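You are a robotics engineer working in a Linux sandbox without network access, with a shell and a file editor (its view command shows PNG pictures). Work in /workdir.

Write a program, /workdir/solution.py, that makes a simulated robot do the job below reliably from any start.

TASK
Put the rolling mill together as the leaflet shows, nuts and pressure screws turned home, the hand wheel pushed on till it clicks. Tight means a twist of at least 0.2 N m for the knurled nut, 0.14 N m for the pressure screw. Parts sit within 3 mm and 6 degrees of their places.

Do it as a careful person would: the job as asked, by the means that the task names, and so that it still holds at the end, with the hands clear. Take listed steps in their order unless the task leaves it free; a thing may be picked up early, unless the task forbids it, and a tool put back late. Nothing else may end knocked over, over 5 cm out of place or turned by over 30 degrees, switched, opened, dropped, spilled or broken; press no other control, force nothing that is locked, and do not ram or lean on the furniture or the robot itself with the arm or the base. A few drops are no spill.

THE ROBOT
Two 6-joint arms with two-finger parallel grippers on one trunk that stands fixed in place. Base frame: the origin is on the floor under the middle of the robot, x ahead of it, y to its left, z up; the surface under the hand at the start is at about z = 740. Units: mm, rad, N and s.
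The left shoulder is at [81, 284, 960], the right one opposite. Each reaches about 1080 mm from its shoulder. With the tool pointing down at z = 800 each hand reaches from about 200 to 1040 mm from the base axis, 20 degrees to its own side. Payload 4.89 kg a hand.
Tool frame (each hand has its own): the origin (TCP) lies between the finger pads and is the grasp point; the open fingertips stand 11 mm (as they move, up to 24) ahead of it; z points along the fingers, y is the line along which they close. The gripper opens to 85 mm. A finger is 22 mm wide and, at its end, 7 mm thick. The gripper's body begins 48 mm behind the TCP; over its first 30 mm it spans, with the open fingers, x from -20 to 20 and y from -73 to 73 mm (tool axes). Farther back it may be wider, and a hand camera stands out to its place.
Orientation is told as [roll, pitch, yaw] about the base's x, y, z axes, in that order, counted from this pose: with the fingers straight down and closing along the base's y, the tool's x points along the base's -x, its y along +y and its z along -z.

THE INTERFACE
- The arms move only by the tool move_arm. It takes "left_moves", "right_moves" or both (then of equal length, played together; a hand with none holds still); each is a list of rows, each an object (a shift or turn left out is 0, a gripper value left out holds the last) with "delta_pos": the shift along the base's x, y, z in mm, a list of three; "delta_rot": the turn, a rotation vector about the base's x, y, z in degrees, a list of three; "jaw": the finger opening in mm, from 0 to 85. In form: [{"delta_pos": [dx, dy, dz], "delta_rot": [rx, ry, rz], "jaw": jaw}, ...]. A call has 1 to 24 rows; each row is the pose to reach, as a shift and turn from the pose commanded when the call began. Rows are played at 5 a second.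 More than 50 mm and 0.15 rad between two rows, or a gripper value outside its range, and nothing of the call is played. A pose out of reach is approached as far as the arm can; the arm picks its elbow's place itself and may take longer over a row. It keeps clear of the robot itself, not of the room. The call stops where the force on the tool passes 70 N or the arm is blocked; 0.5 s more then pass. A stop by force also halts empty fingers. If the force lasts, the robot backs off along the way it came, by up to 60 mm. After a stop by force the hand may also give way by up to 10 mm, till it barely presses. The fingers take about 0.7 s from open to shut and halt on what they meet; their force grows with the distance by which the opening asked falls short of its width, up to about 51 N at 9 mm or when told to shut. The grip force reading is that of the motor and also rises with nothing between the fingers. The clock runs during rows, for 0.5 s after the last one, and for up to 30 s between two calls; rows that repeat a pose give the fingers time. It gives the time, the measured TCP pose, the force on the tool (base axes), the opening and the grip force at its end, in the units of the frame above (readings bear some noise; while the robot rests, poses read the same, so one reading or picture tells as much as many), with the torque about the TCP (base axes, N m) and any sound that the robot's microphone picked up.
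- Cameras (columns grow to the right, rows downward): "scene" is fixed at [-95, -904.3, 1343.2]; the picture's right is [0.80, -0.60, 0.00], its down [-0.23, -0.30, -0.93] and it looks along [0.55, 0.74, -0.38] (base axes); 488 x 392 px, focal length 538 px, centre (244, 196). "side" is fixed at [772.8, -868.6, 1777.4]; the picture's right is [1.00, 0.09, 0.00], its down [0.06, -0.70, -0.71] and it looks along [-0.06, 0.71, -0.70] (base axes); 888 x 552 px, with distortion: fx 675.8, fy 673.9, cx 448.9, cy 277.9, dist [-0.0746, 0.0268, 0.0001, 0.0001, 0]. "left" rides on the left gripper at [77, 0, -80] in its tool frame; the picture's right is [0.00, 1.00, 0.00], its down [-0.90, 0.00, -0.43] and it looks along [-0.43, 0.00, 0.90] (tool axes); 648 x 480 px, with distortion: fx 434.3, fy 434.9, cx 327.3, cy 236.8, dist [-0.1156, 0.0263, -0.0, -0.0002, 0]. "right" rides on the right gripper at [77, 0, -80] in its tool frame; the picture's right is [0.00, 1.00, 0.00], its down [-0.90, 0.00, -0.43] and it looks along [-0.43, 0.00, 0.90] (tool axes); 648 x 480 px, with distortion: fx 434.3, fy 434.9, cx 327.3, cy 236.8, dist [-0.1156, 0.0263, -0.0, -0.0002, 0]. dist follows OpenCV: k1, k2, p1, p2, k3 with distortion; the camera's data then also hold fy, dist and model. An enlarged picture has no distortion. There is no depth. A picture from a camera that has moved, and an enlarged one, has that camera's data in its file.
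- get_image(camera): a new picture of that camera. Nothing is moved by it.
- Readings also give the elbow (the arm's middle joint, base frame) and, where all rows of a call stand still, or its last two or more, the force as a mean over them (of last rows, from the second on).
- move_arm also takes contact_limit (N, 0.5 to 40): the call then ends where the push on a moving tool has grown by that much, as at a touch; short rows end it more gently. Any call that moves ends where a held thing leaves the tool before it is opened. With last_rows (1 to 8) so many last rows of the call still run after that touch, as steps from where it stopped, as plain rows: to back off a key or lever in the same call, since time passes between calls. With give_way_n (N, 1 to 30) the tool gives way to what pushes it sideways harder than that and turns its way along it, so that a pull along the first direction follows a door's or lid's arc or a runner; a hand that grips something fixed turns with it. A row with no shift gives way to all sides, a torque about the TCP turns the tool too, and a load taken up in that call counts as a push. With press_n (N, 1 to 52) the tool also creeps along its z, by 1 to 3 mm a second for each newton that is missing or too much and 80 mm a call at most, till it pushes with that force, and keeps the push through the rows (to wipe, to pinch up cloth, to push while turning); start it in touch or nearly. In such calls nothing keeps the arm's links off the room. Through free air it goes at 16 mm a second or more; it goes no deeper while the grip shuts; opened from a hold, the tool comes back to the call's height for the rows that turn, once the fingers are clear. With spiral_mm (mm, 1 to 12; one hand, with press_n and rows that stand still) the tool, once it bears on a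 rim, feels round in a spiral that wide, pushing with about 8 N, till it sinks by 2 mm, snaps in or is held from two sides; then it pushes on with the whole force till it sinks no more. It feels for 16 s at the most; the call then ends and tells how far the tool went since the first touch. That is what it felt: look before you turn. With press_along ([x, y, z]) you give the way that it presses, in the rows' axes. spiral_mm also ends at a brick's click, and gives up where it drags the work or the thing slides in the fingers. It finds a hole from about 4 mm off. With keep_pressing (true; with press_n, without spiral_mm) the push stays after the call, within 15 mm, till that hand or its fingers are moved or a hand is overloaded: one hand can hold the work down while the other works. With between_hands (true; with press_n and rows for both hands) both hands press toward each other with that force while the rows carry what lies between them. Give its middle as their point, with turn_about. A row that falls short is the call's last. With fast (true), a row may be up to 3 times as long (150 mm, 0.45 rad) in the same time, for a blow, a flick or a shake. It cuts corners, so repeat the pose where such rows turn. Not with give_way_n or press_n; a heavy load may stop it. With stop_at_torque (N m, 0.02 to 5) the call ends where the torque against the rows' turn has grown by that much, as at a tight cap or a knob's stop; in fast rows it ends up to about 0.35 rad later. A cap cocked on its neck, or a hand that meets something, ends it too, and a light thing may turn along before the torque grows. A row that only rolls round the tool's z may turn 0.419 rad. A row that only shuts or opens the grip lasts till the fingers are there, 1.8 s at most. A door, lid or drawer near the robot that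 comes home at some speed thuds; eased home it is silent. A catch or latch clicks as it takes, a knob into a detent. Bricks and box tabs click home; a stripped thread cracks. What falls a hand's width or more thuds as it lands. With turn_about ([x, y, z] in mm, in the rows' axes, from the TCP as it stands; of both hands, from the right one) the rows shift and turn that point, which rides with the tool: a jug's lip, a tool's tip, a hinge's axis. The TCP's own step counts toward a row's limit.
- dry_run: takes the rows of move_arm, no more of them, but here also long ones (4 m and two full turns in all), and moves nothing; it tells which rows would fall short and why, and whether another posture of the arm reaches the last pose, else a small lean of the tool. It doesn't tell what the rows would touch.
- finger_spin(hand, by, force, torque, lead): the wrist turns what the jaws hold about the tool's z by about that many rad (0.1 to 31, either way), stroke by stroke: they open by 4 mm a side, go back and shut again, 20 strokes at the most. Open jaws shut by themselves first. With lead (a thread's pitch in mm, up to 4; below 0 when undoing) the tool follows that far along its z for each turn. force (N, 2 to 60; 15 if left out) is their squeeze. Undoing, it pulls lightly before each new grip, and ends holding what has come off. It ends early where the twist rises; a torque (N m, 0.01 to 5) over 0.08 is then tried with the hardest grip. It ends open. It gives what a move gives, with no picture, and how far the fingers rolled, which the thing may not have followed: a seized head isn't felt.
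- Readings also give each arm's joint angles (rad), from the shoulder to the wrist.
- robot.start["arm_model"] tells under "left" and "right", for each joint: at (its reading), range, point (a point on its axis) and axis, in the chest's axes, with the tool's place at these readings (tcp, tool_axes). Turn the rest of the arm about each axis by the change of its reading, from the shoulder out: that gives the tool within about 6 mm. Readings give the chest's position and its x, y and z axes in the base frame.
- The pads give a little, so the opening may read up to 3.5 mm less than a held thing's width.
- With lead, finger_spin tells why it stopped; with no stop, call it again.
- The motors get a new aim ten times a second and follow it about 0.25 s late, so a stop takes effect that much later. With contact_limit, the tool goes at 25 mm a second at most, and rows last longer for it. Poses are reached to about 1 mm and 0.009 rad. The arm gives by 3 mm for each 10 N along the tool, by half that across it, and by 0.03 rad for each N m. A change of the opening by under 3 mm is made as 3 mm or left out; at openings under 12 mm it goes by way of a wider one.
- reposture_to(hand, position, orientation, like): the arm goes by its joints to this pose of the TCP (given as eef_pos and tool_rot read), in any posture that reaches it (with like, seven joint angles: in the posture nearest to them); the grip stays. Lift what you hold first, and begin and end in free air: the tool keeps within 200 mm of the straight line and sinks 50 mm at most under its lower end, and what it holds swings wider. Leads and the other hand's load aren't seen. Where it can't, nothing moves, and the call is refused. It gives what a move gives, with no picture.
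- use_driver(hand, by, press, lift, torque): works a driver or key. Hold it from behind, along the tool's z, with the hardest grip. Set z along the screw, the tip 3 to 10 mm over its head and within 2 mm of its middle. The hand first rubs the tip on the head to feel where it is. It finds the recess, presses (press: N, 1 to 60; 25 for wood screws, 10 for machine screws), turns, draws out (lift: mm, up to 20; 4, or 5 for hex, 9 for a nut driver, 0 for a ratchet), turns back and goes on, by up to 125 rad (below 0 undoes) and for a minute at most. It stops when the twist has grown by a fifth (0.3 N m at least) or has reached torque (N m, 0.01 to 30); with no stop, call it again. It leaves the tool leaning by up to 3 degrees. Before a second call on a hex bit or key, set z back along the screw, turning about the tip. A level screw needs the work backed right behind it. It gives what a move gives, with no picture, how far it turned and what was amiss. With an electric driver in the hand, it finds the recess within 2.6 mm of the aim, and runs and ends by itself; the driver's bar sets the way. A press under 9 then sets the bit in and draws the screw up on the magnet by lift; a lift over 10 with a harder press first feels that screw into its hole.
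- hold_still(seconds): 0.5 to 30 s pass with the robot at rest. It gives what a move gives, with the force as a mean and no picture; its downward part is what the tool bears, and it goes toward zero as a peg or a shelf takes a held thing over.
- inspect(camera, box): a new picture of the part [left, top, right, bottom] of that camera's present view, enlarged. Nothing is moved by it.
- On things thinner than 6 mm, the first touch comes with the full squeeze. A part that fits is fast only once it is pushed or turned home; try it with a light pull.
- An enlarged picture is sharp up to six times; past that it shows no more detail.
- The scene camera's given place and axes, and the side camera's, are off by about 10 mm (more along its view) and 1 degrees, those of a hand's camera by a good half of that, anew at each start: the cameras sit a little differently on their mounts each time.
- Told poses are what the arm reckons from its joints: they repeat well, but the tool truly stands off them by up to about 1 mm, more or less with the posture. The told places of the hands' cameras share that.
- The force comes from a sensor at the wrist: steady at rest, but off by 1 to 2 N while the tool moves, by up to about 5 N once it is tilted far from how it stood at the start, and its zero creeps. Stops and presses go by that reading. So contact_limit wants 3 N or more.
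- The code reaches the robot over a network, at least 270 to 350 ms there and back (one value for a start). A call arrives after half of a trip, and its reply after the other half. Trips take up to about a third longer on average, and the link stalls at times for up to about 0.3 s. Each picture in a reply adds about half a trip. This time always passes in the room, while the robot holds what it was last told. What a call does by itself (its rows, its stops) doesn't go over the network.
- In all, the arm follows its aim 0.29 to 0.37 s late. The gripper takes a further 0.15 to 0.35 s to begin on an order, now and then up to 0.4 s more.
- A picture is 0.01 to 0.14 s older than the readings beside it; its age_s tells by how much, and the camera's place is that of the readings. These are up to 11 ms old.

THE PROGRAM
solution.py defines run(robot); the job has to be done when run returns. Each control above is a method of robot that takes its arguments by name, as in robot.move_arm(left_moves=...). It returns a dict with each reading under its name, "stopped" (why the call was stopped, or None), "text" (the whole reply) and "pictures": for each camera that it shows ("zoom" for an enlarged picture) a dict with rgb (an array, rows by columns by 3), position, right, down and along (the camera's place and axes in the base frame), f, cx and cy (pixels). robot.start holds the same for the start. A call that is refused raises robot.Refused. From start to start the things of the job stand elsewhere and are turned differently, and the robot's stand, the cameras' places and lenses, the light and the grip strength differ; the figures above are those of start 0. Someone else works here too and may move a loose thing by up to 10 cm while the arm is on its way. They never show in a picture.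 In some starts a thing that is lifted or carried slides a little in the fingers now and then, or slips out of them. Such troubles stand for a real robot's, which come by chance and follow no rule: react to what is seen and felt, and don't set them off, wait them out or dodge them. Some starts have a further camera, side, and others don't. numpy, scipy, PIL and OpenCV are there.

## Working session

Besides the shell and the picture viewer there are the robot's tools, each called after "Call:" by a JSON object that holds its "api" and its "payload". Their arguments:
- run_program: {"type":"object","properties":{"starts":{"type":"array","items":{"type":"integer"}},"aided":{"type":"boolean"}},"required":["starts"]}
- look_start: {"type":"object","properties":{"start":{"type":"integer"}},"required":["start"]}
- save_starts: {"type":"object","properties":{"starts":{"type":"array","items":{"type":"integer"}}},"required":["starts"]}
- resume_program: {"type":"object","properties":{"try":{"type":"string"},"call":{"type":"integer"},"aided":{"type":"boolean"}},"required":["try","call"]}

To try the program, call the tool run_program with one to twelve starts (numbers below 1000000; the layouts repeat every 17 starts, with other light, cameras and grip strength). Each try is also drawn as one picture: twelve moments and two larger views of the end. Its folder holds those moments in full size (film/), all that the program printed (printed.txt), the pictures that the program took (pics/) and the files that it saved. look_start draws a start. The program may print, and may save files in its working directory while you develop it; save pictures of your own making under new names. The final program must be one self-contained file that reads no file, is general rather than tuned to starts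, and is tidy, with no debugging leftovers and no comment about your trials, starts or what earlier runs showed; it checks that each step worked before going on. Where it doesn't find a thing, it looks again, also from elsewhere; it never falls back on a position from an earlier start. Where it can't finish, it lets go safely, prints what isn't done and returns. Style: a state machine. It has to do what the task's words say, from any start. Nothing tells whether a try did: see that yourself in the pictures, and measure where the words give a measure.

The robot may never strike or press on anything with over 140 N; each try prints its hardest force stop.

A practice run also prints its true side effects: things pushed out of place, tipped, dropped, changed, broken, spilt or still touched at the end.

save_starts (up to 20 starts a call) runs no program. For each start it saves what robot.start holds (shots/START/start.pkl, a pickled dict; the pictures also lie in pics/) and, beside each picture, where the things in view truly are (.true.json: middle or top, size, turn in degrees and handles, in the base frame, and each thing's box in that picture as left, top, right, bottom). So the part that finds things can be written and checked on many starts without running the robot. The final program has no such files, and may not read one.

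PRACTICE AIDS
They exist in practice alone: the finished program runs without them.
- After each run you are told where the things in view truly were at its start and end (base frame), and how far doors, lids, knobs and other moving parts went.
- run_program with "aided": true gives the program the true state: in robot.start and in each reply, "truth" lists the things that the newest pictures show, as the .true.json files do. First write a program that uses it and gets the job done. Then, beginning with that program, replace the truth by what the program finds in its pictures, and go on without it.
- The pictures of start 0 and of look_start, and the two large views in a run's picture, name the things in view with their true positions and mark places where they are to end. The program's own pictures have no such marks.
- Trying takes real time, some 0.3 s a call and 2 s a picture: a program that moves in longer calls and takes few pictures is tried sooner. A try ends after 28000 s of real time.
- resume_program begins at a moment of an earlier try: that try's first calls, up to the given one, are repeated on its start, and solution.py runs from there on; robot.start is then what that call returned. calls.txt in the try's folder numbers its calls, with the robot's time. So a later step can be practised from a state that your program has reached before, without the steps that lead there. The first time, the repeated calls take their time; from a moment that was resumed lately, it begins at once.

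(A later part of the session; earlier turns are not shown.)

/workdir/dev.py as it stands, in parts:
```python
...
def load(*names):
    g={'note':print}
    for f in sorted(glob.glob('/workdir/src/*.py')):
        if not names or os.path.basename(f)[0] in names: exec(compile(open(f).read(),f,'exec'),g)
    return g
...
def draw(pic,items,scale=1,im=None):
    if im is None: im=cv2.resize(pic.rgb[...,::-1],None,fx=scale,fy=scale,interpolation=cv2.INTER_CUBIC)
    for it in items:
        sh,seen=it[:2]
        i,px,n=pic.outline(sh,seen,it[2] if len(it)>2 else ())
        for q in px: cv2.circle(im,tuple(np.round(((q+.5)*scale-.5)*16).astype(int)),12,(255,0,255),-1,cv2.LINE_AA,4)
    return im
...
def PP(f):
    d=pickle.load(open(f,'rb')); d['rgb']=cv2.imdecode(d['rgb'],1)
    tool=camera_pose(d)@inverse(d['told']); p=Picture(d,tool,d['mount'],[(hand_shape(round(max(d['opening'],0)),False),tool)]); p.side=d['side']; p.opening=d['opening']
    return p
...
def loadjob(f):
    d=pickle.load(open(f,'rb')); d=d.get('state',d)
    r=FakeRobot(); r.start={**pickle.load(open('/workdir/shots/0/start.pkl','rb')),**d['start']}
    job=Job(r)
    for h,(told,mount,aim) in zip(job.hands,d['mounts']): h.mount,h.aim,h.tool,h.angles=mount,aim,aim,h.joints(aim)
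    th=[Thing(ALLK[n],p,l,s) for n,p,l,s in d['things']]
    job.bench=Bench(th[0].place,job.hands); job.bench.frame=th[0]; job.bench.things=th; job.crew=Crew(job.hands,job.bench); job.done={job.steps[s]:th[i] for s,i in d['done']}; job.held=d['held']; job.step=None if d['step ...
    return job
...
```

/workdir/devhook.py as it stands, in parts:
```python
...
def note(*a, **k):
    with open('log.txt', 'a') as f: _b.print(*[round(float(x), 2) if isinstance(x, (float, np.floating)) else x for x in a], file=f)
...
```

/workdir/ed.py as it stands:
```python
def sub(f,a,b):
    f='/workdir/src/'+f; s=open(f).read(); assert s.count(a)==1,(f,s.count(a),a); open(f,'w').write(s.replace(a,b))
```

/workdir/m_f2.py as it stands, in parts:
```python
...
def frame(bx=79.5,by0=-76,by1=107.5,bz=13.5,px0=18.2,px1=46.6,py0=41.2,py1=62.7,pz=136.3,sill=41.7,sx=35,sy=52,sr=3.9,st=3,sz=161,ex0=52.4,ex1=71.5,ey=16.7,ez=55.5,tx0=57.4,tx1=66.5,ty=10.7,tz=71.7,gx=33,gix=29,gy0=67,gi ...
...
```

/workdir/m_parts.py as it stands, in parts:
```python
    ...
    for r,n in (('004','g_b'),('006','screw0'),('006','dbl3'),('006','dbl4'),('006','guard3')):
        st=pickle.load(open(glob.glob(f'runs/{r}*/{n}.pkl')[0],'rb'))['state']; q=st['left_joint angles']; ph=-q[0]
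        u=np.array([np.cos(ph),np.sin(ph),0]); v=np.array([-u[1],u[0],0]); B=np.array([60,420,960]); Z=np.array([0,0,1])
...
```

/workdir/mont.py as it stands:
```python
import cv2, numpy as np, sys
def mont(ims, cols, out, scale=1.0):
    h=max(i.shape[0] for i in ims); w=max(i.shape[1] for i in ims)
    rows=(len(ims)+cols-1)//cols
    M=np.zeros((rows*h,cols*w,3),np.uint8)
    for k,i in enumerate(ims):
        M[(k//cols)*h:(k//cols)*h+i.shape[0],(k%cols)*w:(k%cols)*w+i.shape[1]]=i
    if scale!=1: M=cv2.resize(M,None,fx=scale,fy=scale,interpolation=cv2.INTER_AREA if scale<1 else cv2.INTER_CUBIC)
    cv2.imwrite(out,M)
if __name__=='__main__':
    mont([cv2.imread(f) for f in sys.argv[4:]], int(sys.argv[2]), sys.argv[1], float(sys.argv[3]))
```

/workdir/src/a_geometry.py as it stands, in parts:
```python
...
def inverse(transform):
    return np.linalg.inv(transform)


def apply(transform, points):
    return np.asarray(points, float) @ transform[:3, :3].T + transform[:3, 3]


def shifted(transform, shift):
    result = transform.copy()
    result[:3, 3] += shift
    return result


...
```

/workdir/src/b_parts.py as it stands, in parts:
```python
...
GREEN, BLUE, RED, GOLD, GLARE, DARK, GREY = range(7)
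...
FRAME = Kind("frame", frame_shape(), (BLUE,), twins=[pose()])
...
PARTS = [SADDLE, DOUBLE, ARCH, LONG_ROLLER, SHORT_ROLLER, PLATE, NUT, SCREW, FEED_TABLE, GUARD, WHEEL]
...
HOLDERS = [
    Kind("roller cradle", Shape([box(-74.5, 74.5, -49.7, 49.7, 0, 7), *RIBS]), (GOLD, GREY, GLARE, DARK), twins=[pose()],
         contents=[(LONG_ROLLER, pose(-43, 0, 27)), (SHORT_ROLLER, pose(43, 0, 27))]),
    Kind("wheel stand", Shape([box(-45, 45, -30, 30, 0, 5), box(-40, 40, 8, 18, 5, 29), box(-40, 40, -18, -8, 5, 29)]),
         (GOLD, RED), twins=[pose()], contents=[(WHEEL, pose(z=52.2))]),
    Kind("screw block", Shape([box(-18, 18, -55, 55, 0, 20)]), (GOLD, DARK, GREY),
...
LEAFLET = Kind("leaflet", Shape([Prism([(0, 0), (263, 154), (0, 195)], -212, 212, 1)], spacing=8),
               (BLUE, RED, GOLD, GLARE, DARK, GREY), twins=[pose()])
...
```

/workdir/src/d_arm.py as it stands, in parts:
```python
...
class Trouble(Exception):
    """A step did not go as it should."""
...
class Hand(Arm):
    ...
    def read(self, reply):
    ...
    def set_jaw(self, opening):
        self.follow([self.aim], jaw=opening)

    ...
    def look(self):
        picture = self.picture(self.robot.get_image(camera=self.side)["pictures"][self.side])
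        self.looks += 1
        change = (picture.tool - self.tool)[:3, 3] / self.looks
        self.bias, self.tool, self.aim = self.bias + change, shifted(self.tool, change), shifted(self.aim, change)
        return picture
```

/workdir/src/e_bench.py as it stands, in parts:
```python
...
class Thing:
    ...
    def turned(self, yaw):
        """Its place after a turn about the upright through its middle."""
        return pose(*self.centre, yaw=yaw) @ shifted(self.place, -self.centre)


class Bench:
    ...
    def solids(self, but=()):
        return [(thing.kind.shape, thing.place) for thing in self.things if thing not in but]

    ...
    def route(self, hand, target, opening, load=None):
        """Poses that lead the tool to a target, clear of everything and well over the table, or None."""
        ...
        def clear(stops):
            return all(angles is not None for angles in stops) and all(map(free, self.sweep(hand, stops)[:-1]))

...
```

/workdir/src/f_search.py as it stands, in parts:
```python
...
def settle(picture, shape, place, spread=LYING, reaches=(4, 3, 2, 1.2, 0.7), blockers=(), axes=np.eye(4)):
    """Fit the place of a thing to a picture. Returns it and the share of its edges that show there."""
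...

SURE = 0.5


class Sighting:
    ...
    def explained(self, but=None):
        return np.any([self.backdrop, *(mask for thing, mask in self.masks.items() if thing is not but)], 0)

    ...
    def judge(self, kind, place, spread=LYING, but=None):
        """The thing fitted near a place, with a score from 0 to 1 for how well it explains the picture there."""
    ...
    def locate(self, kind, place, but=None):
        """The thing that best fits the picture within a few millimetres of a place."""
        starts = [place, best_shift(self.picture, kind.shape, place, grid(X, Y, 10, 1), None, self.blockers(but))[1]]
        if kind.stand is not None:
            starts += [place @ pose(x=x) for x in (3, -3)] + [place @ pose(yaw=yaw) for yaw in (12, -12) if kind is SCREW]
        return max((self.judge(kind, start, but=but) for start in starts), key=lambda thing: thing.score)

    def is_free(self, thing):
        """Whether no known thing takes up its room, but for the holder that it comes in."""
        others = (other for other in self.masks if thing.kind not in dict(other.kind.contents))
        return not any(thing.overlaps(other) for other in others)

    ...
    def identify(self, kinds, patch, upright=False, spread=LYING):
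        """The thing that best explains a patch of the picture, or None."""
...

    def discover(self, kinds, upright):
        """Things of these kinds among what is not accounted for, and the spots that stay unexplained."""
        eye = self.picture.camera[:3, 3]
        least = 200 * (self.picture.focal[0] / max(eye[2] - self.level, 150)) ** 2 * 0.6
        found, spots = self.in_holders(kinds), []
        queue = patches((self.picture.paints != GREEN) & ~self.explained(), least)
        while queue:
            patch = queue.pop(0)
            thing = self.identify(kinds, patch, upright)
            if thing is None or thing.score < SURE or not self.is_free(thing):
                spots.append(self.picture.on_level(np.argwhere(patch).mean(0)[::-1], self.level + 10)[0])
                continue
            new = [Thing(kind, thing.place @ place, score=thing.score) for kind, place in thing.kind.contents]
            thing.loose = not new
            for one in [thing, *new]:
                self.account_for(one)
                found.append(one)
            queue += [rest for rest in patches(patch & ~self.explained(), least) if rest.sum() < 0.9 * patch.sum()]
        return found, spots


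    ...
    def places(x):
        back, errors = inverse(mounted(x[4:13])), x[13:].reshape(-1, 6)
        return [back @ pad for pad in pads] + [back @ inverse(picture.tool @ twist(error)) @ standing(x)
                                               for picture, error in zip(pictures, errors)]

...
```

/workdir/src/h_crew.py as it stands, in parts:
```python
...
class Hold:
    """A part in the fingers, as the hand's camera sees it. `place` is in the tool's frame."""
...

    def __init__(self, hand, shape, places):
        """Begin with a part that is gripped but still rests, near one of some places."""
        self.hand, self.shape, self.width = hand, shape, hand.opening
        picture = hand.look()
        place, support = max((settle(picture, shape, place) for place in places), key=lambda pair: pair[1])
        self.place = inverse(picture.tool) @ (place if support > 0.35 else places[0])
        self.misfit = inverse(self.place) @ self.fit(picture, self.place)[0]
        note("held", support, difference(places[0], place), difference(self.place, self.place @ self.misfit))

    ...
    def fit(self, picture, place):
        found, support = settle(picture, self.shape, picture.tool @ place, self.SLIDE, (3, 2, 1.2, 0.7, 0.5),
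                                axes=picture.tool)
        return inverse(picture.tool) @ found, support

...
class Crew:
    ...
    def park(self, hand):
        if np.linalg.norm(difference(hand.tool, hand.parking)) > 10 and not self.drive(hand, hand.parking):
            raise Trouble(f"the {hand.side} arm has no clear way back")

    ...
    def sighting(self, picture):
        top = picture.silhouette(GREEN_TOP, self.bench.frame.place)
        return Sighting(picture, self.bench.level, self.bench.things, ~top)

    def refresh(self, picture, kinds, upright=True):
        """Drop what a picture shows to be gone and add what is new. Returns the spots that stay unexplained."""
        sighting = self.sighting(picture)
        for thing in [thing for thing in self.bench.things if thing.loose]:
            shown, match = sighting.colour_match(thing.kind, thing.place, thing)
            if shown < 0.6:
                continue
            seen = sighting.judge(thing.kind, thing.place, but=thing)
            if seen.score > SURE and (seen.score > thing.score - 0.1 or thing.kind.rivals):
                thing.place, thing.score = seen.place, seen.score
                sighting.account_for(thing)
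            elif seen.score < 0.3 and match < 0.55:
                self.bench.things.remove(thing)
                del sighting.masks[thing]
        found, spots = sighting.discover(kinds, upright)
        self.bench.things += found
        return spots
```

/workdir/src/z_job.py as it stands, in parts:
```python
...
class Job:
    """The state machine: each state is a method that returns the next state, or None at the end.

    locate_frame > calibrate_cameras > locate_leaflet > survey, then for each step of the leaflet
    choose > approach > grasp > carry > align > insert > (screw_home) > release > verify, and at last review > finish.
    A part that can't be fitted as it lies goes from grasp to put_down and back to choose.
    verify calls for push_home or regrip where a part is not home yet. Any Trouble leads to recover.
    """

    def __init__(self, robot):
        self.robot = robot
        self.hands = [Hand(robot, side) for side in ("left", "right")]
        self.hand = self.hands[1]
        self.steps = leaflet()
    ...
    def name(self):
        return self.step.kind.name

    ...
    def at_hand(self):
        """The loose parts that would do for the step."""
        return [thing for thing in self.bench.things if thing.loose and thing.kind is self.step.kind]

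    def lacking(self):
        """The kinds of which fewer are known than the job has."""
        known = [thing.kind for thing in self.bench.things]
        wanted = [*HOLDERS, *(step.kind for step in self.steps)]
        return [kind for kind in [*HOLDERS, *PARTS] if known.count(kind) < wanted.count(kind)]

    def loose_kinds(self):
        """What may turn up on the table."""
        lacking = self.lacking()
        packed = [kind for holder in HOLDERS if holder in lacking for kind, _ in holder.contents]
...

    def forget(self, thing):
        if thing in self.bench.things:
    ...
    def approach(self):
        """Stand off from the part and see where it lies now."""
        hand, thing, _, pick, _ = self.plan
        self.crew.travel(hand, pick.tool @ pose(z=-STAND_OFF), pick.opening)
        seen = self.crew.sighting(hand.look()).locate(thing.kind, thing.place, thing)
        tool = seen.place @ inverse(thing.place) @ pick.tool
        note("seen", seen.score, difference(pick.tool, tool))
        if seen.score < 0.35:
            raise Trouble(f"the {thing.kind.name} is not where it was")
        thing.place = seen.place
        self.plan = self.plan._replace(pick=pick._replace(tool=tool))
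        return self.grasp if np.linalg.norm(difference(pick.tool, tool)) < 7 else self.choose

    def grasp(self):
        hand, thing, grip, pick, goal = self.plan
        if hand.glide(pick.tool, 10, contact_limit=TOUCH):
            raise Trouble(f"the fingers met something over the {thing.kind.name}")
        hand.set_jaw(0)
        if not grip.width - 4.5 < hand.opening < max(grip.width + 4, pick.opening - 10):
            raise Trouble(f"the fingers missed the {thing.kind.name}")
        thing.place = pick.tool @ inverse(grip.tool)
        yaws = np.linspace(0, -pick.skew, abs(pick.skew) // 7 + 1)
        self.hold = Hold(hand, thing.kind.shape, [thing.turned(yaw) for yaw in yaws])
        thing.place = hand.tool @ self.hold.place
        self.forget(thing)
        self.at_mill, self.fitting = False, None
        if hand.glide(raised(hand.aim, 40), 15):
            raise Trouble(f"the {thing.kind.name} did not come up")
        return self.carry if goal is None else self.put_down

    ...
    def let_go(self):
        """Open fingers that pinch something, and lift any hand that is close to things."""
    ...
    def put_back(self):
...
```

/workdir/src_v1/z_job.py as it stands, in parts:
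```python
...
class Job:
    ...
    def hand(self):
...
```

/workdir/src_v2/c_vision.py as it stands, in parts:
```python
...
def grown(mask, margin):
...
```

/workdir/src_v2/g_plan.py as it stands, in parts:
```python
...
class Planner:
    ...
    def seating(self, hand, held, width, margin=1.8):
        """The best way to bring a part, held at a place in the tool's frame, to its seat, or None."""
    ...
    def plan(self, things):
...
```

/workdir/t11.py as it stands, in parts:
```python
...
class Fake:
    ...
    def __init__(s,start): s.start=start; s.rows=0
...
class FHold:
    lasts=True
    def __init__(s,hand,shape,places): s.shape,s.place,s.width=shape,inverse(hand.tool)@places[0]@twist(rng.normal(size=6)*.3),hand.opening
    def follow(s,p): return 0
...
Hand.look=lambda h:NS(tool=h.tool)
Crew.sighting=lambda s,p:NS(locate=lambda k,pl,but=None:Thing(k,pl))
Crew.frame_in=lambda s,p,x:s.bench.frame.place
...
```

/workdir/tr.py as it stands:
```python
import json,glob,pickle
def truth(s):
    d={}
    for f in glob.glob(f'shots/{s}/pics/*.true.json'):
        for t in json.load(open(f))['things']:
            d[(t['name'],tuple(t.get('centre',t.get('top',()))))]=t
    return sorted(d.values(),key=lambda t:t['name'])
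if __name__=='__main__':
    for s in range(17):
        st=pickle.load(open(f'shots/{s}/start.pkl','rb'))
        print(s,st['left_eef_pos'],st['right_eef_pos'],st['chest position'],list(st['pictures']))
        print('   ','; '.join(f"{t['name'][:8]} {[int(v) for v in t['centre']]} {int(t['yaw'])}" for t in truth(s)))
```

View /workdir/view/a.png

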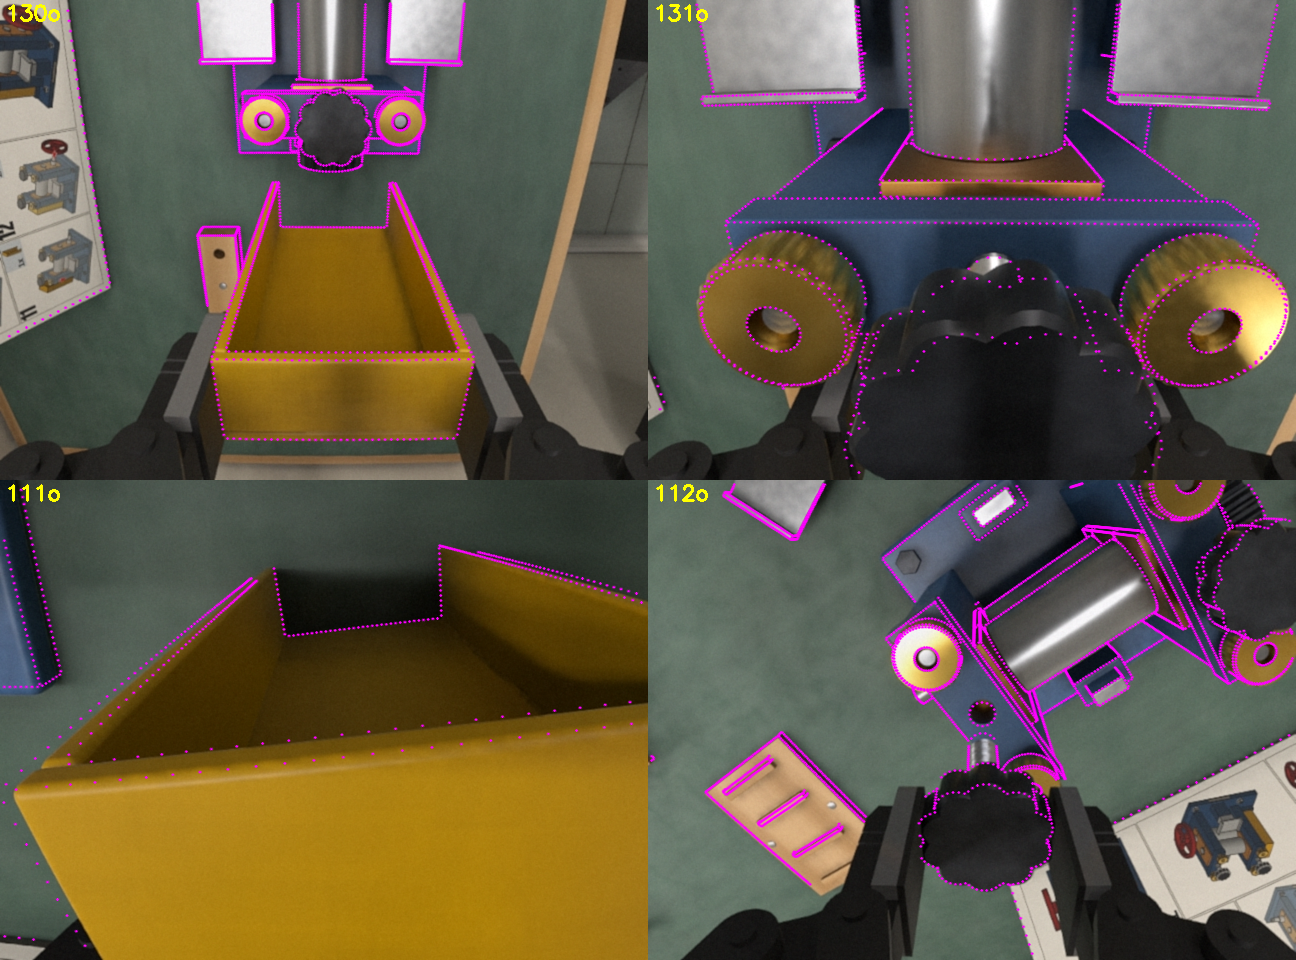

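```bash
cd /workdir && export OMP_NUM_THREADS=1 OPENBLAS_NUM_THREADS=1 && rm -rf src_v3 && cp -r src src_v3 && python3 - <<'E'
from ed import sub
sub('h_crew.py','''    def __init__(self, hand, shape, places):
        """Begin with a part that is gripped but still rests, near one of some places."""
        self.hand, self.shape, self.width = hand, shape, hand.opening
        picture = hand.look()
        place, support = max((settle(picture, shape, place) for place in places), key=lambda pair: pair[1])
        self.place = inverse(picture.tool) @ (place if support > 0.35 else places[0])
        self.misfit = inverse(self.place) @ self.fit(picture, self.place)[0]
''','''    def __init__(self, hand, bench, shape, places):
        """Begin with a part that is gripped but still rests, near one of some places."""
        self.hand, self.bench, self.shape, self.width = hand, bench, shape, hand.opening
        picture = hand.look()
        place, support = max((settle(picture, shape, place, blockers=bench.solids()) for place in places),
                             key=lambda pair: pair[1])
        self.place, self.misfit = inverse(picture.tool) @ places[0], np.eye(4)
        if support > 0.35:
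            self.place = inverse(picture.tool) @ place
            self.misfit = inverse(self.place) @ self.fit(picture, self.place)[0]
''')
sub('h_crew.py','''                                axes=picture.tool)
''','''                                self.bench.solids(), picture.tool)
''')
sub('h_crew.py','''            seen = sighting.judge(thing.kind, thing.place, but=thing)
            if seen.score > SURE and (seen.score > thing.score - 0.1 or thing.kind.rivals):
                thing.place, thing.score = seen.place, seen.score
''','''            seen = sighting.reconsider(thing, sighting.judge(thing.kind, thing.place, but=thing), kinds, upright)
            if seen.score > SURE and (seen.score > thing.score - 0.1 or thing.kind.rivals):
                thing.kind, thing.place, thing.score = seen.kind, seen.place, seen.score
''')
sub('f_search.py','''SURE = 0.5
''','''# Scores above which a thing is taken to be there, and to be beyond doubt.
SURE, CLEAR = 0.5, 0.64
''')
sub('f_search.py','''    def discover(self, kinds, upright):
''','''    def reconsider(self, thing, seen, kinds, upright=False):
        """A known thing as it is `seen` here, or in its stead what explains its patch clearly better."""
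        if seen.score > CLEAR or thing.kind.stand is not None:
            return seen
        mask = self.masks.pop(thing)
        patch = grown(mask, 8) & (self.picture.paints != GREEN) & ~self.explained()
        other = self.identify([kind for kind in kinds if not kind.contents], patch, upright)
        better = other and other.score > max(seen.score + 0.08, thing.score, SURE) and self.is_free(other)
        self.masks[thing] = mask
        return other if better else seen

    def discover(self, kinds, upright):
''')
sub('z_job.py','''        seen = self.crew.sighting(hand.look()).locate(thing.kind, thing.place, thing)
''','''        sighting = self.crew.sighting(hand.look())
        seen = sighting.locate(thing.kind, thing.place, thing)
        if (other := sighting.reconsider(thing, seen, self.loose_kinds())) is not seen:
            thing.kind, thing.place, thing.score = other.kind, other.place, other.score
            return self.choose
''')
sub('z_job.py','''        self.hold = Hold(hand, thing.kind.shape, [thing.turned(yaw) for yaw in yaws])
        thing.place = hand.tool @ self.hold.place
        self.forget(thing)
''','''        self.forget(thing)
        self.hold = Hold(hand, self.bench, thing.kind.shape, [thing.turned(yaw) for yaw in yaws])
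        thing.place = hand.tool @ self.hold.place
''')
s=open('t11.py').read()
s=s.replace("def __init__(s,hand,shape,places)","def __init__(s,hand,bench,shape,places)").replace("Thing(k,pl))","Thing(k,pl),reconsider=lambda t,s,k:s)")
open('t11.py','w').write(s)
E
cat > t14.py <<'E'
# replay the survey pictures of a run through refresh: t14.py RUN first last
from dev import *
import time
run=glob.glob(f'runs/{sys.argv[1]}*')[0]; a,b=map(int,sys.argv[2:4]); j=loadjob(f'{run}/p{a:03d}.pkl'); j.bench.leaflet=j.bench.things[1]
for n in range(a,b+1):
    t=time.time(); j.crew.refresh(PP(f'{run}/p{n:03d}.pkl'),j.loose_kinds(),True); print(n,len(j.bench.things),[k.name for k in j.lacking()] if len(j.lacking())<3 else '',round(time.time()-t,1),end=' | ')
print([(t.kind.name[:6],round(t.score,2)) for t in j.bench.things])
E
python3 t14.py 026_start8 12 22
cat > x_drop.py <<'E'
# practice only: drop each part once on its way, and see whether it is found and taken again
_rng = np.random.default_rng(int(_time.time()))
_dropped = {}
ONLY = None
def _carry(self):
    step = self.step
    if step not in _dropped:
        self.seating = self.planner.seating(self.hand, self.hold.place, self.plan.grip.width, 0.7)
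        if self.seating is not None and _rng.random() < 0.8:
            self.crew.park(self.bench.other(self.hand))
            path = self.bench.route(self.hand, shifted(self.seating.tool, -(step.entry + 10) * self.way), self.hand.opening, self.hold)
            if path: self.hand.follow(path[:1 + int(len(path) * _rng.random() ** 1.5)])
        at = self.hand.tool @ self.hold.place
        _dropped[step] = f'{self.name[:8]}@{apply(inverse(self.bench.frame.place), apply(at, step.kind.shape.centre)).round()}'
        note('DROP', _dropped[step]); self.hand.set_jaw(self.hold.width + 12); self.hand.follow([self.hand.aim] * 3, jaw=0)
        self._was = self.plan.thing; self._others = [t for t in self.at_hand()]
        raise Trouble('dropped')
    return _result(self, 'ok')
def _result(self, how):
    note('RESULT', how, _dropped.get(self.step)); _b.print(how, _dropped.get(self.step), {k.__name__[:6]: v for k, v in self.visits.items() if k.__name__ in ('search', 'put_down')}, end='; ')
    if self.hold and self.hold.lasts:
        self.visits.clear()
        try: self.put_back()()
        except Trouble: self.let_go()
    self.done[self.step] = None
    if how != 'ok' and self.lacking(): self.steps = [s for s in self.steps if s is not self.step]
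    self._others = []
    return self.next_step
def _give_up(self): return _result(self, 'FAIL')
_at_hand = Job.at_hand
Job.at_hand = lambda self: [t for t in _at_hand(self) if t not in getattr(self, '_others', [])]
_search = Job.search
def _search1(self):
    if self.visits[self.search] > 2 or self.visits[self.search] > 1 and self.lacking() and not self.plan: return self.give_up
    return _search(self)
_carry.__name__, _give_up.__name__, _search1.__name__ = 'carry', 'give_up', 'search'
Job.carry, Job.give_up, Job.search, Job.review = _carry, _give_up, _search1, Job.finish
Job.loose_kinds = lambda self: [k for k in [*HOLDERS, *PARTS] if k in self.lacking() and not any(k in dict(h.contents) for h in self.lacking()) or k.stand is None and not k.contents]
def print(*a): note('!!', *a)
E
python3 build.py x_drop.py
```

```text
12 10  4.0 | 13 14  2.9 | 14 15  0.4 | 15 19  1.4 | 16 20  1.6 | 17 23 ['wheel stand', 'hand wheel'] 1.3 | 18 25 [] 1.0 | 19 25 [] 0.2 | 20 25 [] 0.1 | 21 25 [] 0.4 | 22 25 [] 0.5 | [('frame', 1.0), ('leafle', 1.0), ('arch b', np.float64(0.85)), ('double', np.float64(0.71)), ('saddle', np.float64(0.79)), ('bridge', np.float64(0.87)), ('bridge', np.float64(0.8)), ('saddle', np.float64(0.73)), ('arch b', np.float64(0.81)), ('knurle', np.float64(0.83)), ('screw ', np.float64(0.75)), ('pressu', np.float64(0.79)), ('pressu', np.float64(0.82)), ('gear g', np.float64(0.65)), ('knurle', np.float64(0.84)), ('double', np.float64(0.74)), ('feed t', np.float64(0.66)), ('knurle', np.float64(0.88)), ('knurle', np.float64(0.84)), ('feed t', np.float64(0.7)), ('roller', np.float64(0.66)), ('long r', np.float64(0.57)), ('short ', np.float64(0.64)), ('wheel ', np.float64(0.65)), ('hand w', np.float64(0.65))]
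2326 lines
```

Call:
{"api": "run_program", "payload": {"starts": [3,5,14]}}

```text
start 3: the program ran to its end; ended at 1922 s after 864 calls; force stops 0; side effects: mill screw1 was dropped, not set down; mill foot0 was dropped, not set down; mill guard was dropped, not set down; mill table1 was dropped, not set down; mill mid1 was dropped, not set down; mill bridge1 was dropped, not set down; picture: runs/029_start3/film.png
truly, at the start (base frame, mm): saddle bearing middle [374.0, 213.0, 750.0], turned -104.0 degrees; saddle bearing middle [383.0, 408.0, 750.0], turned -70.0 degrees; double bearing middle [364.0, 1.0, 760.0], turned 47.0 degrees; double bearing middle [486.0, 283.0, 760.0], turned 87.0 degrees; arch bearing middle [554.0, 287.0, 756.0], turned -103.0 degrees; arch bearing middle [519.0, 399.0, 756.0], turned -99.0 degrees; long roller middle [557.0, -190.0, 768.0], turned 0.0 degrees; short roller middle [643.0, -174.0, 768.0], turned -180.0 degrees; bridge plate middle [627.0, 573.0, 746.0], turned -83.0 degrees; bridge plate middle [473.0, 528.0, 746.0], turned -37.0 degrees; feed table middle [432.0, -116.0, 756.0], turned -163.0 degrees; feed table middle [493.0, -375.0, 756.0], turned 0.0 degrees; gear guard middle [383.0, 337.0, 799.0], turned -176.0 degrees; knurled nut middle [418.0, 132.0, 747.0], turned -78.0 degrees; knurled nut middle [372.0, 109.0, 747.0], turned -110.0 degrees; knurled nut middle [567.0, -57.0, 747.0], turned 176.0 degrees
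truly, at the end (base frame, mm): saddle bearing middle [425.0, -203.0, 763.0], turned 152.0 degrees; saddle bearing middle [383.0, 408.0, 750.0], turned -70.0 degrees; double bearing middle [550.0, 48.0, 802.0], turned 90.0 degrees; double bearing middle [371.0, 70.0, 760.0], turned -60.0 degrees; arch bearing middle [710.0, 10.0, 756.0], turned -105.0 degrees; arch bearing middle [548.0, 152.0, 885.0], turned -90.0 degrees; long roller middle [490.0, -191.0, 760.0], turned -172.0 degrees; short roller middle [605.0, -184.0, 768.0], turned 0.0 degrees; bridge plate middle [627.0, 573.0, 746.0], turned -83.0 degrees; bridge plate middle [470.0, 529.0, 746.0], turned -22.0 degrees; feed table middle [406.0, -121.0, 756.0], turned -172.0 degrees; feed table middle [541.0, -74.0, 756.0], turned -65.0 degrees; gear guard middle [595.0, -320.0, 799.0], turned 60.0 degrees; knurled nut middle [427.0, 129.0, 747.0], turned -89.0 degrees; knurled nut middle [437.0, 215.0, 747.0], turned 39.0 degrees; knurled nut middle [594.0, -8.0, 747.0], turned 98.0 degrees
ok saddle b@[-168.  112.   79.] {'search': 1}; FAIL saddle b@[-119.   78.  212.] {'search': 1, 'put_do': 8}; FAIL long rol@[   9. -290.   96.] {'search': 3}; ok double b@[-48. 159. 169.] {'search': 1}; FAIL double b@[ -0. -52. 210.] {'search': 2}; FAIL short ro@[  96. -275.   96.] {'search': 2}; FAIL arch bea@[  0.  52. 187.] {'search': 2}; ok arch bea@[  8. 187. 176.] {'search': 1}; ok bridge p@[-78. 429. 146.] {'search': 1}; ok bridge p@[-76. 426.  46.] {'search': 1}; FAIL knurled @[-169.    9.  198.] {'search': 3}; ok knurled @[-122.   30.  138.] {'search': 1}; ok knurled @[ -35. -122.   49.] {'search': 1}; ok knurled @[  19. -158.   82.] {'search': 1}; ok pressure@[107. 276. 133.] {'search': 1}; FAIL pressure@[ -0. -52.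 200.] {'search': 2}; ok feed tab@[ -57. -475.   56.] {'search': 1}; FAIL feed tab@[  -6. -279.  215.] {'search': 3, 'put_do': 1}; ok gear gua@[-96. 193. 235.] {'search': 1, 'put_do': 3}; ok hand whe@[-124. -381.   93.] {'search': 1};

start 5: the program ran to its end; ended at 2275 s after 1007 calls; force stops 0; side effects: mill nut1 is still touched; mill bridge1 was dropped, not set down; mill screw0 was dropped, not set down; mill head1 was dropped, not set down; mill head0 was dropped, not set down; mill mid1 was dropped, not set down; picture: runs/029_start5/film.png
truly, at the start (base frame, mm): saddle bearing middle [302.0, 191.0, 750.0], turned -82.0 degrees; saddle bearing middle [340.0, 340.0, 750.0], turned -88.0 degrees; double bearing middle [367.0, 29.0, 760.0], turned 125.0 degrees; double bearing middle [650.0, 76.0, 760.0], turned 12.0 degrees; arch bearing middle [631.0, 184.0, 756.0], turned -124.0 degrees; arch bearing middle [403.0, 234.0, 756.0], turned -99.0 degrees; long roller middle [507.0, -239.0, 768.0], turned 0.0 degrees; short roller middle [593.0, -224.0, 768.0], turned -180.0 degrees; bridge plate middle [698.0, 370.0, 746.0], turned 141.0 degrees; bridge plate middle [477.0, 432.0, 746.0], turned 82.0 degrees; feed table middle [396.0, -76.0, 756.0], turned -169.0 degrees; feed table middle [420.0, -161.0, 756.0], turned -55.0 degrees; gear guard middle [460.0, 310.0, 799.0], turned 13.0 degrees; knurled nut middle [344.0, 86.0, 747.0], turned 175.0 degrees; knurled nut middle [288.0, 18.0, 747.0], turned 15.0 degrees; knurled nut middle [485.0, 208.0, 747.0], turned -36.0 degrees
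truly, at the end (base frame, mm): 
FAIL saddle b@[-161.  290.  149.] {'search': 1, 'put_do': 8}; ok saddle b@[-194.  140.   83.] {'search': 1}; ok long rol@[  10. -292.  126.] {'search': 1}; FAIL double b@[152.  25. 180.] {'search': 2}; ok double b@[-132.  -22.   60.] {'search': 1, 'put_do': 1}; FAIL short ro@[ 51. -66. 226.] {'search': 2}; FAIL arch bea@[ -0.  52. 187.] {'search': 2}; ok arch bea@[117. 105. 206.] {'search': 1, 'put_do': 1}; ok bridge p@[-24. 381.  45.] {'search': 1}; ok bridge p@[ 34. 233. 206.] {'search': 1}; FAIL knurled @[-12. 157.  78.] {'search': 3}; FAIL knurled @[-89. -55. 205.] {'search': 2}; ok knurled @[-154.   35.   81.] {'search': 1}; ok knurled @[-122. -175.  160.] {'search': 2, 'put_do': 1}; ok pressure@[ 65. 158. 183.] {'search': 1}; FAIL pressure@[ 18. -26. 196.] {'search': 2}; ok feed tab@[-52. -93. 206.] {'search': 1}; ok feed tab@[-134. -209.   56.] {'search': 2}; ok gear gua@[-24. 226. 213.] {'search': 2, 'put_do': 2}; ok hand whe@[ -90. -350.  190.] {'search': 1};

start 14: the program ran to its end; ended at 2681 s after 1167 calls; force stops 0; side effects: mill head1 was dropped, not set down; mill foot0 was dropped, not set down; mill table0 was dropped, not set down; mill bridge1 was dropped, not set down; mill mid1 was dropped, not set down; mill roll high was dropped, not set down; picture: runs/029_start14/film.png
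truly, at the start (base frame, mm): saddle bearing middle [366.0, 273.0, 750.0], turned -93.0 degrees; saddle bearing middle [432.0, 260.0, 750.0], turned -125.0 degrees; double bearing middle [571.0, 416.0, 760.0], turned -62.0 degrees; double bearing middle [669.0, 444.0, 760.0], turned -109.0 degrees; arch bearing middle [643.0, 247.0, 756.0], turned -105.0 degrees; arch bearing middle [564.0, 349.0, 756.0], turned -102.0 degrees; long roller middle [557.0, -190.0, 768.0], turned 0.0 degrees; short roller middle [643.0, -174.0, 768.0], turned -180.0 degrees; bridge plate middle [414.0, 131.0, 746.0], turned 13.0 degrees; bridge plate middle [418.0, 481.0, 746.0], turned 80.0 degrees; feed table middle [583.0, -40.0, 756.0], turned 179.0 degrees; feed table middle [340.0, 153.0, 756.0], turned 29.0 degrees; gear guard middle [521.0, 515.0, 799.0], turned 26.0 degrees; knurled nut middle [426.0, 29.0, 747.0], turned 13.0 degrees; knurled nut middle [665.0, 123.0, 747.0], turned -57.0 degrees; knurled nut middle [337.0, 56.0, 747.0], turned -22.0 degrees
truly, at the end (base frame, mm): saddle bearing middle [550.0, 48.0, 792.0], turned -90.0 degrees; saddle bearing middle [493.0, -76.0, 763.0], turned 66.0 degrees; double bearing middle [550.0, 151.0, 802.0], turned -90.0 degrees; double bearing middle [709.0, 226.0, 755.0], turned 95.0 degrees; arch bearing middle [643.0, 247.0, 756.0], turned -105.0 degrees; arch bearing middle [539.0, 279.0, 763.0], turned 61.0 degrees; long roller middle [496.0, -189.0, 760.0], turned -176.0 degrees; short roller middle [557.0, -220.0, 768.0], turned 174.0 degrees; bridge plate middle [414.0, 131.0, 746.0], turned 13.0 degrees; bridge plate middle [385.0, -52.0, 746.0], turned -144.0 degrees; feed table middle [565.0, -109.0, 760.0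], turned 176.0 degrees; feed table middle [350.0, 125.0, 758.0], turned 38.0 degrees; gear guard middle [524.0, 516.0, 799.0], turned 25.0 degrees; knurled nut middle [515.0, 152.0, 904.0], turned 20.0 degrees; knurled nut middle [585.0, 152.0, 904.0], turned -81.0 degrees; knurled nut middle [308.0, 33.0, 747.0], turned -70.0 degrees
FAIL saddle b@[-46. 104. 207.] {'search': 1, 'put_do': 8}; FAIL saddle b@[  0. -52. 200.] {'search': 2}; ok long rol@[   9. -290.  183.] {'search': 1}; FAIL double b@[ -0.  52. 192.] {'search': 2}; FAIL double b@[117. 247. 210.] {'search': 2}; FAIL short ro@[  95. -276.  183.] {'search': 3}; ok arch bea@[ 14. 249. 156.] {'search': 1, 'put_do': 2}; ok arch bea@[-49. -94. 206.] {'search': 1, 'put_do': 1}; ok bridge p@[-21. 218. 173.] {'search': 1, 'put_do': 1}; ok bridge p@[-163. -151.   45.] {'search': 1}; FAIL knurled @[ 35.  52. 180.] {'search': 3}; FAIL knurled @[-213.  -43.   48.] {'search': 3}; FAIL knurled @[-35.  52. 180.] {'search': 3}; ok knurled @[ 49. -96. 202.] {'search': 1}; FAIL pressure@[107. 275. 100.] {'search': 2}; FAIL pressure@[111. 204. 127.] {'search': 3}; ok feed tab@[-210.   53.   55.] {'search': 1}; FAIL feed tab@[  22. -121.  206.] {'search': 2}; ok gear gua@[-26. 416. 131.] {'search': 1}; FAIL hand whe@[ -50. -274.  192.] {'search': 2};
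```

```bash
cd /workdir && cat > drops.py <<'E'
import sys,glob,re
for f in sorted(glob.glob(f'runs/{sys.argv[1]}*/log.txt')):
    L=open(f).read().splitlines(); cur=None
    for l in L:
        if l.startswith('DROP'): cur=[l[5:]]; pics=[]
        elif cur is not None:
            m=re.match(r'  \[p(\d+)',l)
            if m: pics.append(int(m[1]))
            if l.startswith('!!'): cur.append('!'+l[12:52])
            if l.startswith('plan'): cur.append(re.sub(r'\.\d+|plan |\s+(?=\s)|eft|ight|skew 0 ','',l).replace('goal','>'))
            if l.startswith('RESULT'):
                if 'FAIL' in l or len(sys.argv)>2: print(f[5:16],l[7:11],f'p{pics[0]}-{pics[-1]}' if pics else '',' | '.join(cur[:6]))
                cur=None
E
python3 drops.py 029 | cut -c1-420
```

```text
029_start14 FAIL p22-46 saddle b@[-46. 104. 207.] | !dropped | l saddle bearing [468 302 749] tilt 30 w 30 > [415 -56 761] | l saddle bearing [408 -49 761] tilt 45 w 30 > [503 -54 761] | l saddle bearing [494 -49 761] tilt 50 w 30 > [547 277 761] | l saddle bearing [537 280 761] tilt 45 w 30 > [485 -44 761]
029_start14 FAIL p49-75 saddle b@[  0. -52. 200.] | !dropped | !no saddle bearing is in sight
029_start14 FAIL p84-110 double b@[ -0.  52. 192.] | !dropped | !no double bearing is in sight
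029_start14 FAIL p113-139 double b@[117. 247. 210.] | !dropped | !no double bearing is in sight
029_start14 FAIL p142-170 short ro@[  95. -276.  183.] | !dropped | l short roller [ 562 -230 760] tilt 12 w 40 > None | !no way is found to take the short roller | !no way is found to take the short roller
029_start14 FAIL p211-240 knurled @[ 35.  52. 180.] | !dropped | l knurled nut [561 224 751] tilt 30 skew -15 w 24 > [433 -15 751] | !the knurled nut is not where it was | l knurled nut [559 242 751] tilt 15 skew -28 w 24 > [435 -24 751] | !the knurled nut is not where it was
029_start14 FAIL p243-280 knurled @[-213.  -43.   48.] | !dropped | l knurled nut [519 242 751] tilt 33 skew 15 w 24 > [433 -15 751] | !the knurled nut is not where it was | l knurled nut [560 242 751] tilt 33 skew -15 w 24 > [436 -13 751] | !the knurled nut is not where it was
029_start14 FAIL p283-318 knurled @[-35.  52. 180.] | !dropped | l knurled nut [520 242 751] tilt 15 skew 28 w 24 > [433 -15 751] | !the knurled nut is not where it was | l knurled nut [559 241 751] tilt 15 skew -28 w 24 > [436 -13 751] | !the knurled nut is not where it was
029_start14 FAIL p327-334 pressure@[107. 275. 100.] | !dropped | !no way is found to take the pressure scr
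029_start14 FAIL p337-351 pressure@[111. 204. 127.] | !dropped
029_start14 FAIL p370-379 feed tab@[  22. -121.  206.] | !dropped | !no way is found to take the feed table
029_start14 FAIL p397-424 hand whe@[ -50. -274.  192.] | !dropped | !no hand wheel is in sight
029_start3/ FAIL p28-52 saddle b@[-119.   78.  212.] | !dropped | r saddle bearing [392 189 761] tilt 50 w 30 > [709 -70 761] | r saddle bearing [709 -80 761] tilt 50 w 30 > [ 445 -209 761] | r saddle bearing [ 450 -200 761] tilt 50 w 30 > [709 -70 761] | r saddle bearing [709 -80 761] tilt 50 w 30 > [ 445 -209 761]
029_start3/ FAIL p55-62 long rol@[   9. -290.   96.] | !dropped | !no way is found to take the long roller | !no way is found to take the long roller
029_start3/ FAIL p71-97 double b@[ -0. -52. 210.] | !dropped | !no double bearing is in sight
029_start3/ FAIL p100-129 short ro@[  96. -275.   96.] | !dropped | !no short roller is in sight
029_start3/ FAIL p132-158 arch bea@[  0.  52. 187.] | !dropped | !no arch bearing is in sight
029_start3/ FAIL p179-180 knurled @[-169.    9.  198.] | !dropped | !no way is found to take the knurled nut | !no way is found to take the knurled nut
029_start3/ FAIL p207-230 pressure@[ -0. -52. 200.] | !dropped | !no pressure screw is in sight
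029_start3/ FAIL p248-253 feed tab@[  -6. -279.  215.] | !dropped | l knurled nut [515 -22 747] tilt 0 w 24 > [709 99 739] | !no way is found to take the feed table | !no way is found to take the feed table
029_start5/ FAIL p22-46 saddle b@[-161.  290.  149.] | !dropped | l saddle bearing [342 362 749] tilt 0 w 30 > [532 260 759] | l saddle bearing [532 260 749] tilt 0 w 30 > [403 350 759] | l saddle bearing [403 350 749] tilt 0 w 30 > [532 260 759] | l saddle bearing [532 260 749] tilt 0 w 30 > [403 350 759]
029_start5/ FAIL p71-92 double b@[152.  25. 180.] | !dropped | !the left arm was stopped on its way: the
029_start5/ FAIL p104-130 short ro@[ 51. -66. 226.] | !dropped | !no short roller is in sight
029_start5/ FAIL p133-159 arch bea@[ -0.  52. 187.] | !dropped | !no arch bearing is in sight
029_start5/ FAIL p184-185 knurled @[-12. 157.  78.] | !dropped | !no way is found to take the knurled nut | !no way is found to take the knurled nut
029_start5/ FAIL p188-217 knurled @[-89. -55. 205.] | !dropped | !no knurled nut is in sight
029_start5/ FAIL p252-275 pressure@[ 18. -26. 196.] | !dropped | !no pressure screw is in sight
```

```bash
cd /workdir && cat > show2.py <<'E'
# show2.py RUN:n[o][z] ...   tiles from several runs, at 2/3 size
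from dev import *
K={k.name:k for k in [FRAME,LEAFLET,*HOLDERS,*PARTS]}; ims=[]
for arg in sys.argv[1:]:
    if ':' in arg: r,arg=arg.split(':'); run=glob.glob(f'runs/{r}')[0]
    n=int(arg.rstrip('oz')); f=f'{run}/p{n:03d}.pkl'; p=PP(f); st=pickle.load(open(f,'rb'))['state']; items=[]
    if 'o' in arg and st:
        sol=[(K[k].shape,T) for k,T,_,_ in st['things']]
        if st['held']: sol.append((K[st['held'][0]].shape,p.tool@st['held'][1]))
        items=[(s,inverse(p.camera)@T,[x for x in sol if x[1] is not T]) for s,T in sol]
    im=draw(p,items,1)
    im=im[80:400,108:540] if 'z' in arg else cv2.resize(im,(432,320),interpolation=cv2.INTER_AREA)
    im=np.ascontiguousarray(im); cv2.putText(im,run.split('start')[1]+':'+arg,(5,18),0,.6,(0,255,255),2); ims.append(im)
mont(ims,3,'view/a.png',1)
E
python3 show2.py 029_start14:23oz 24oz 114 143 212o 328 371 398 029_start3:56 101 249 029_start5:23oz
```

```text
(no output)
```

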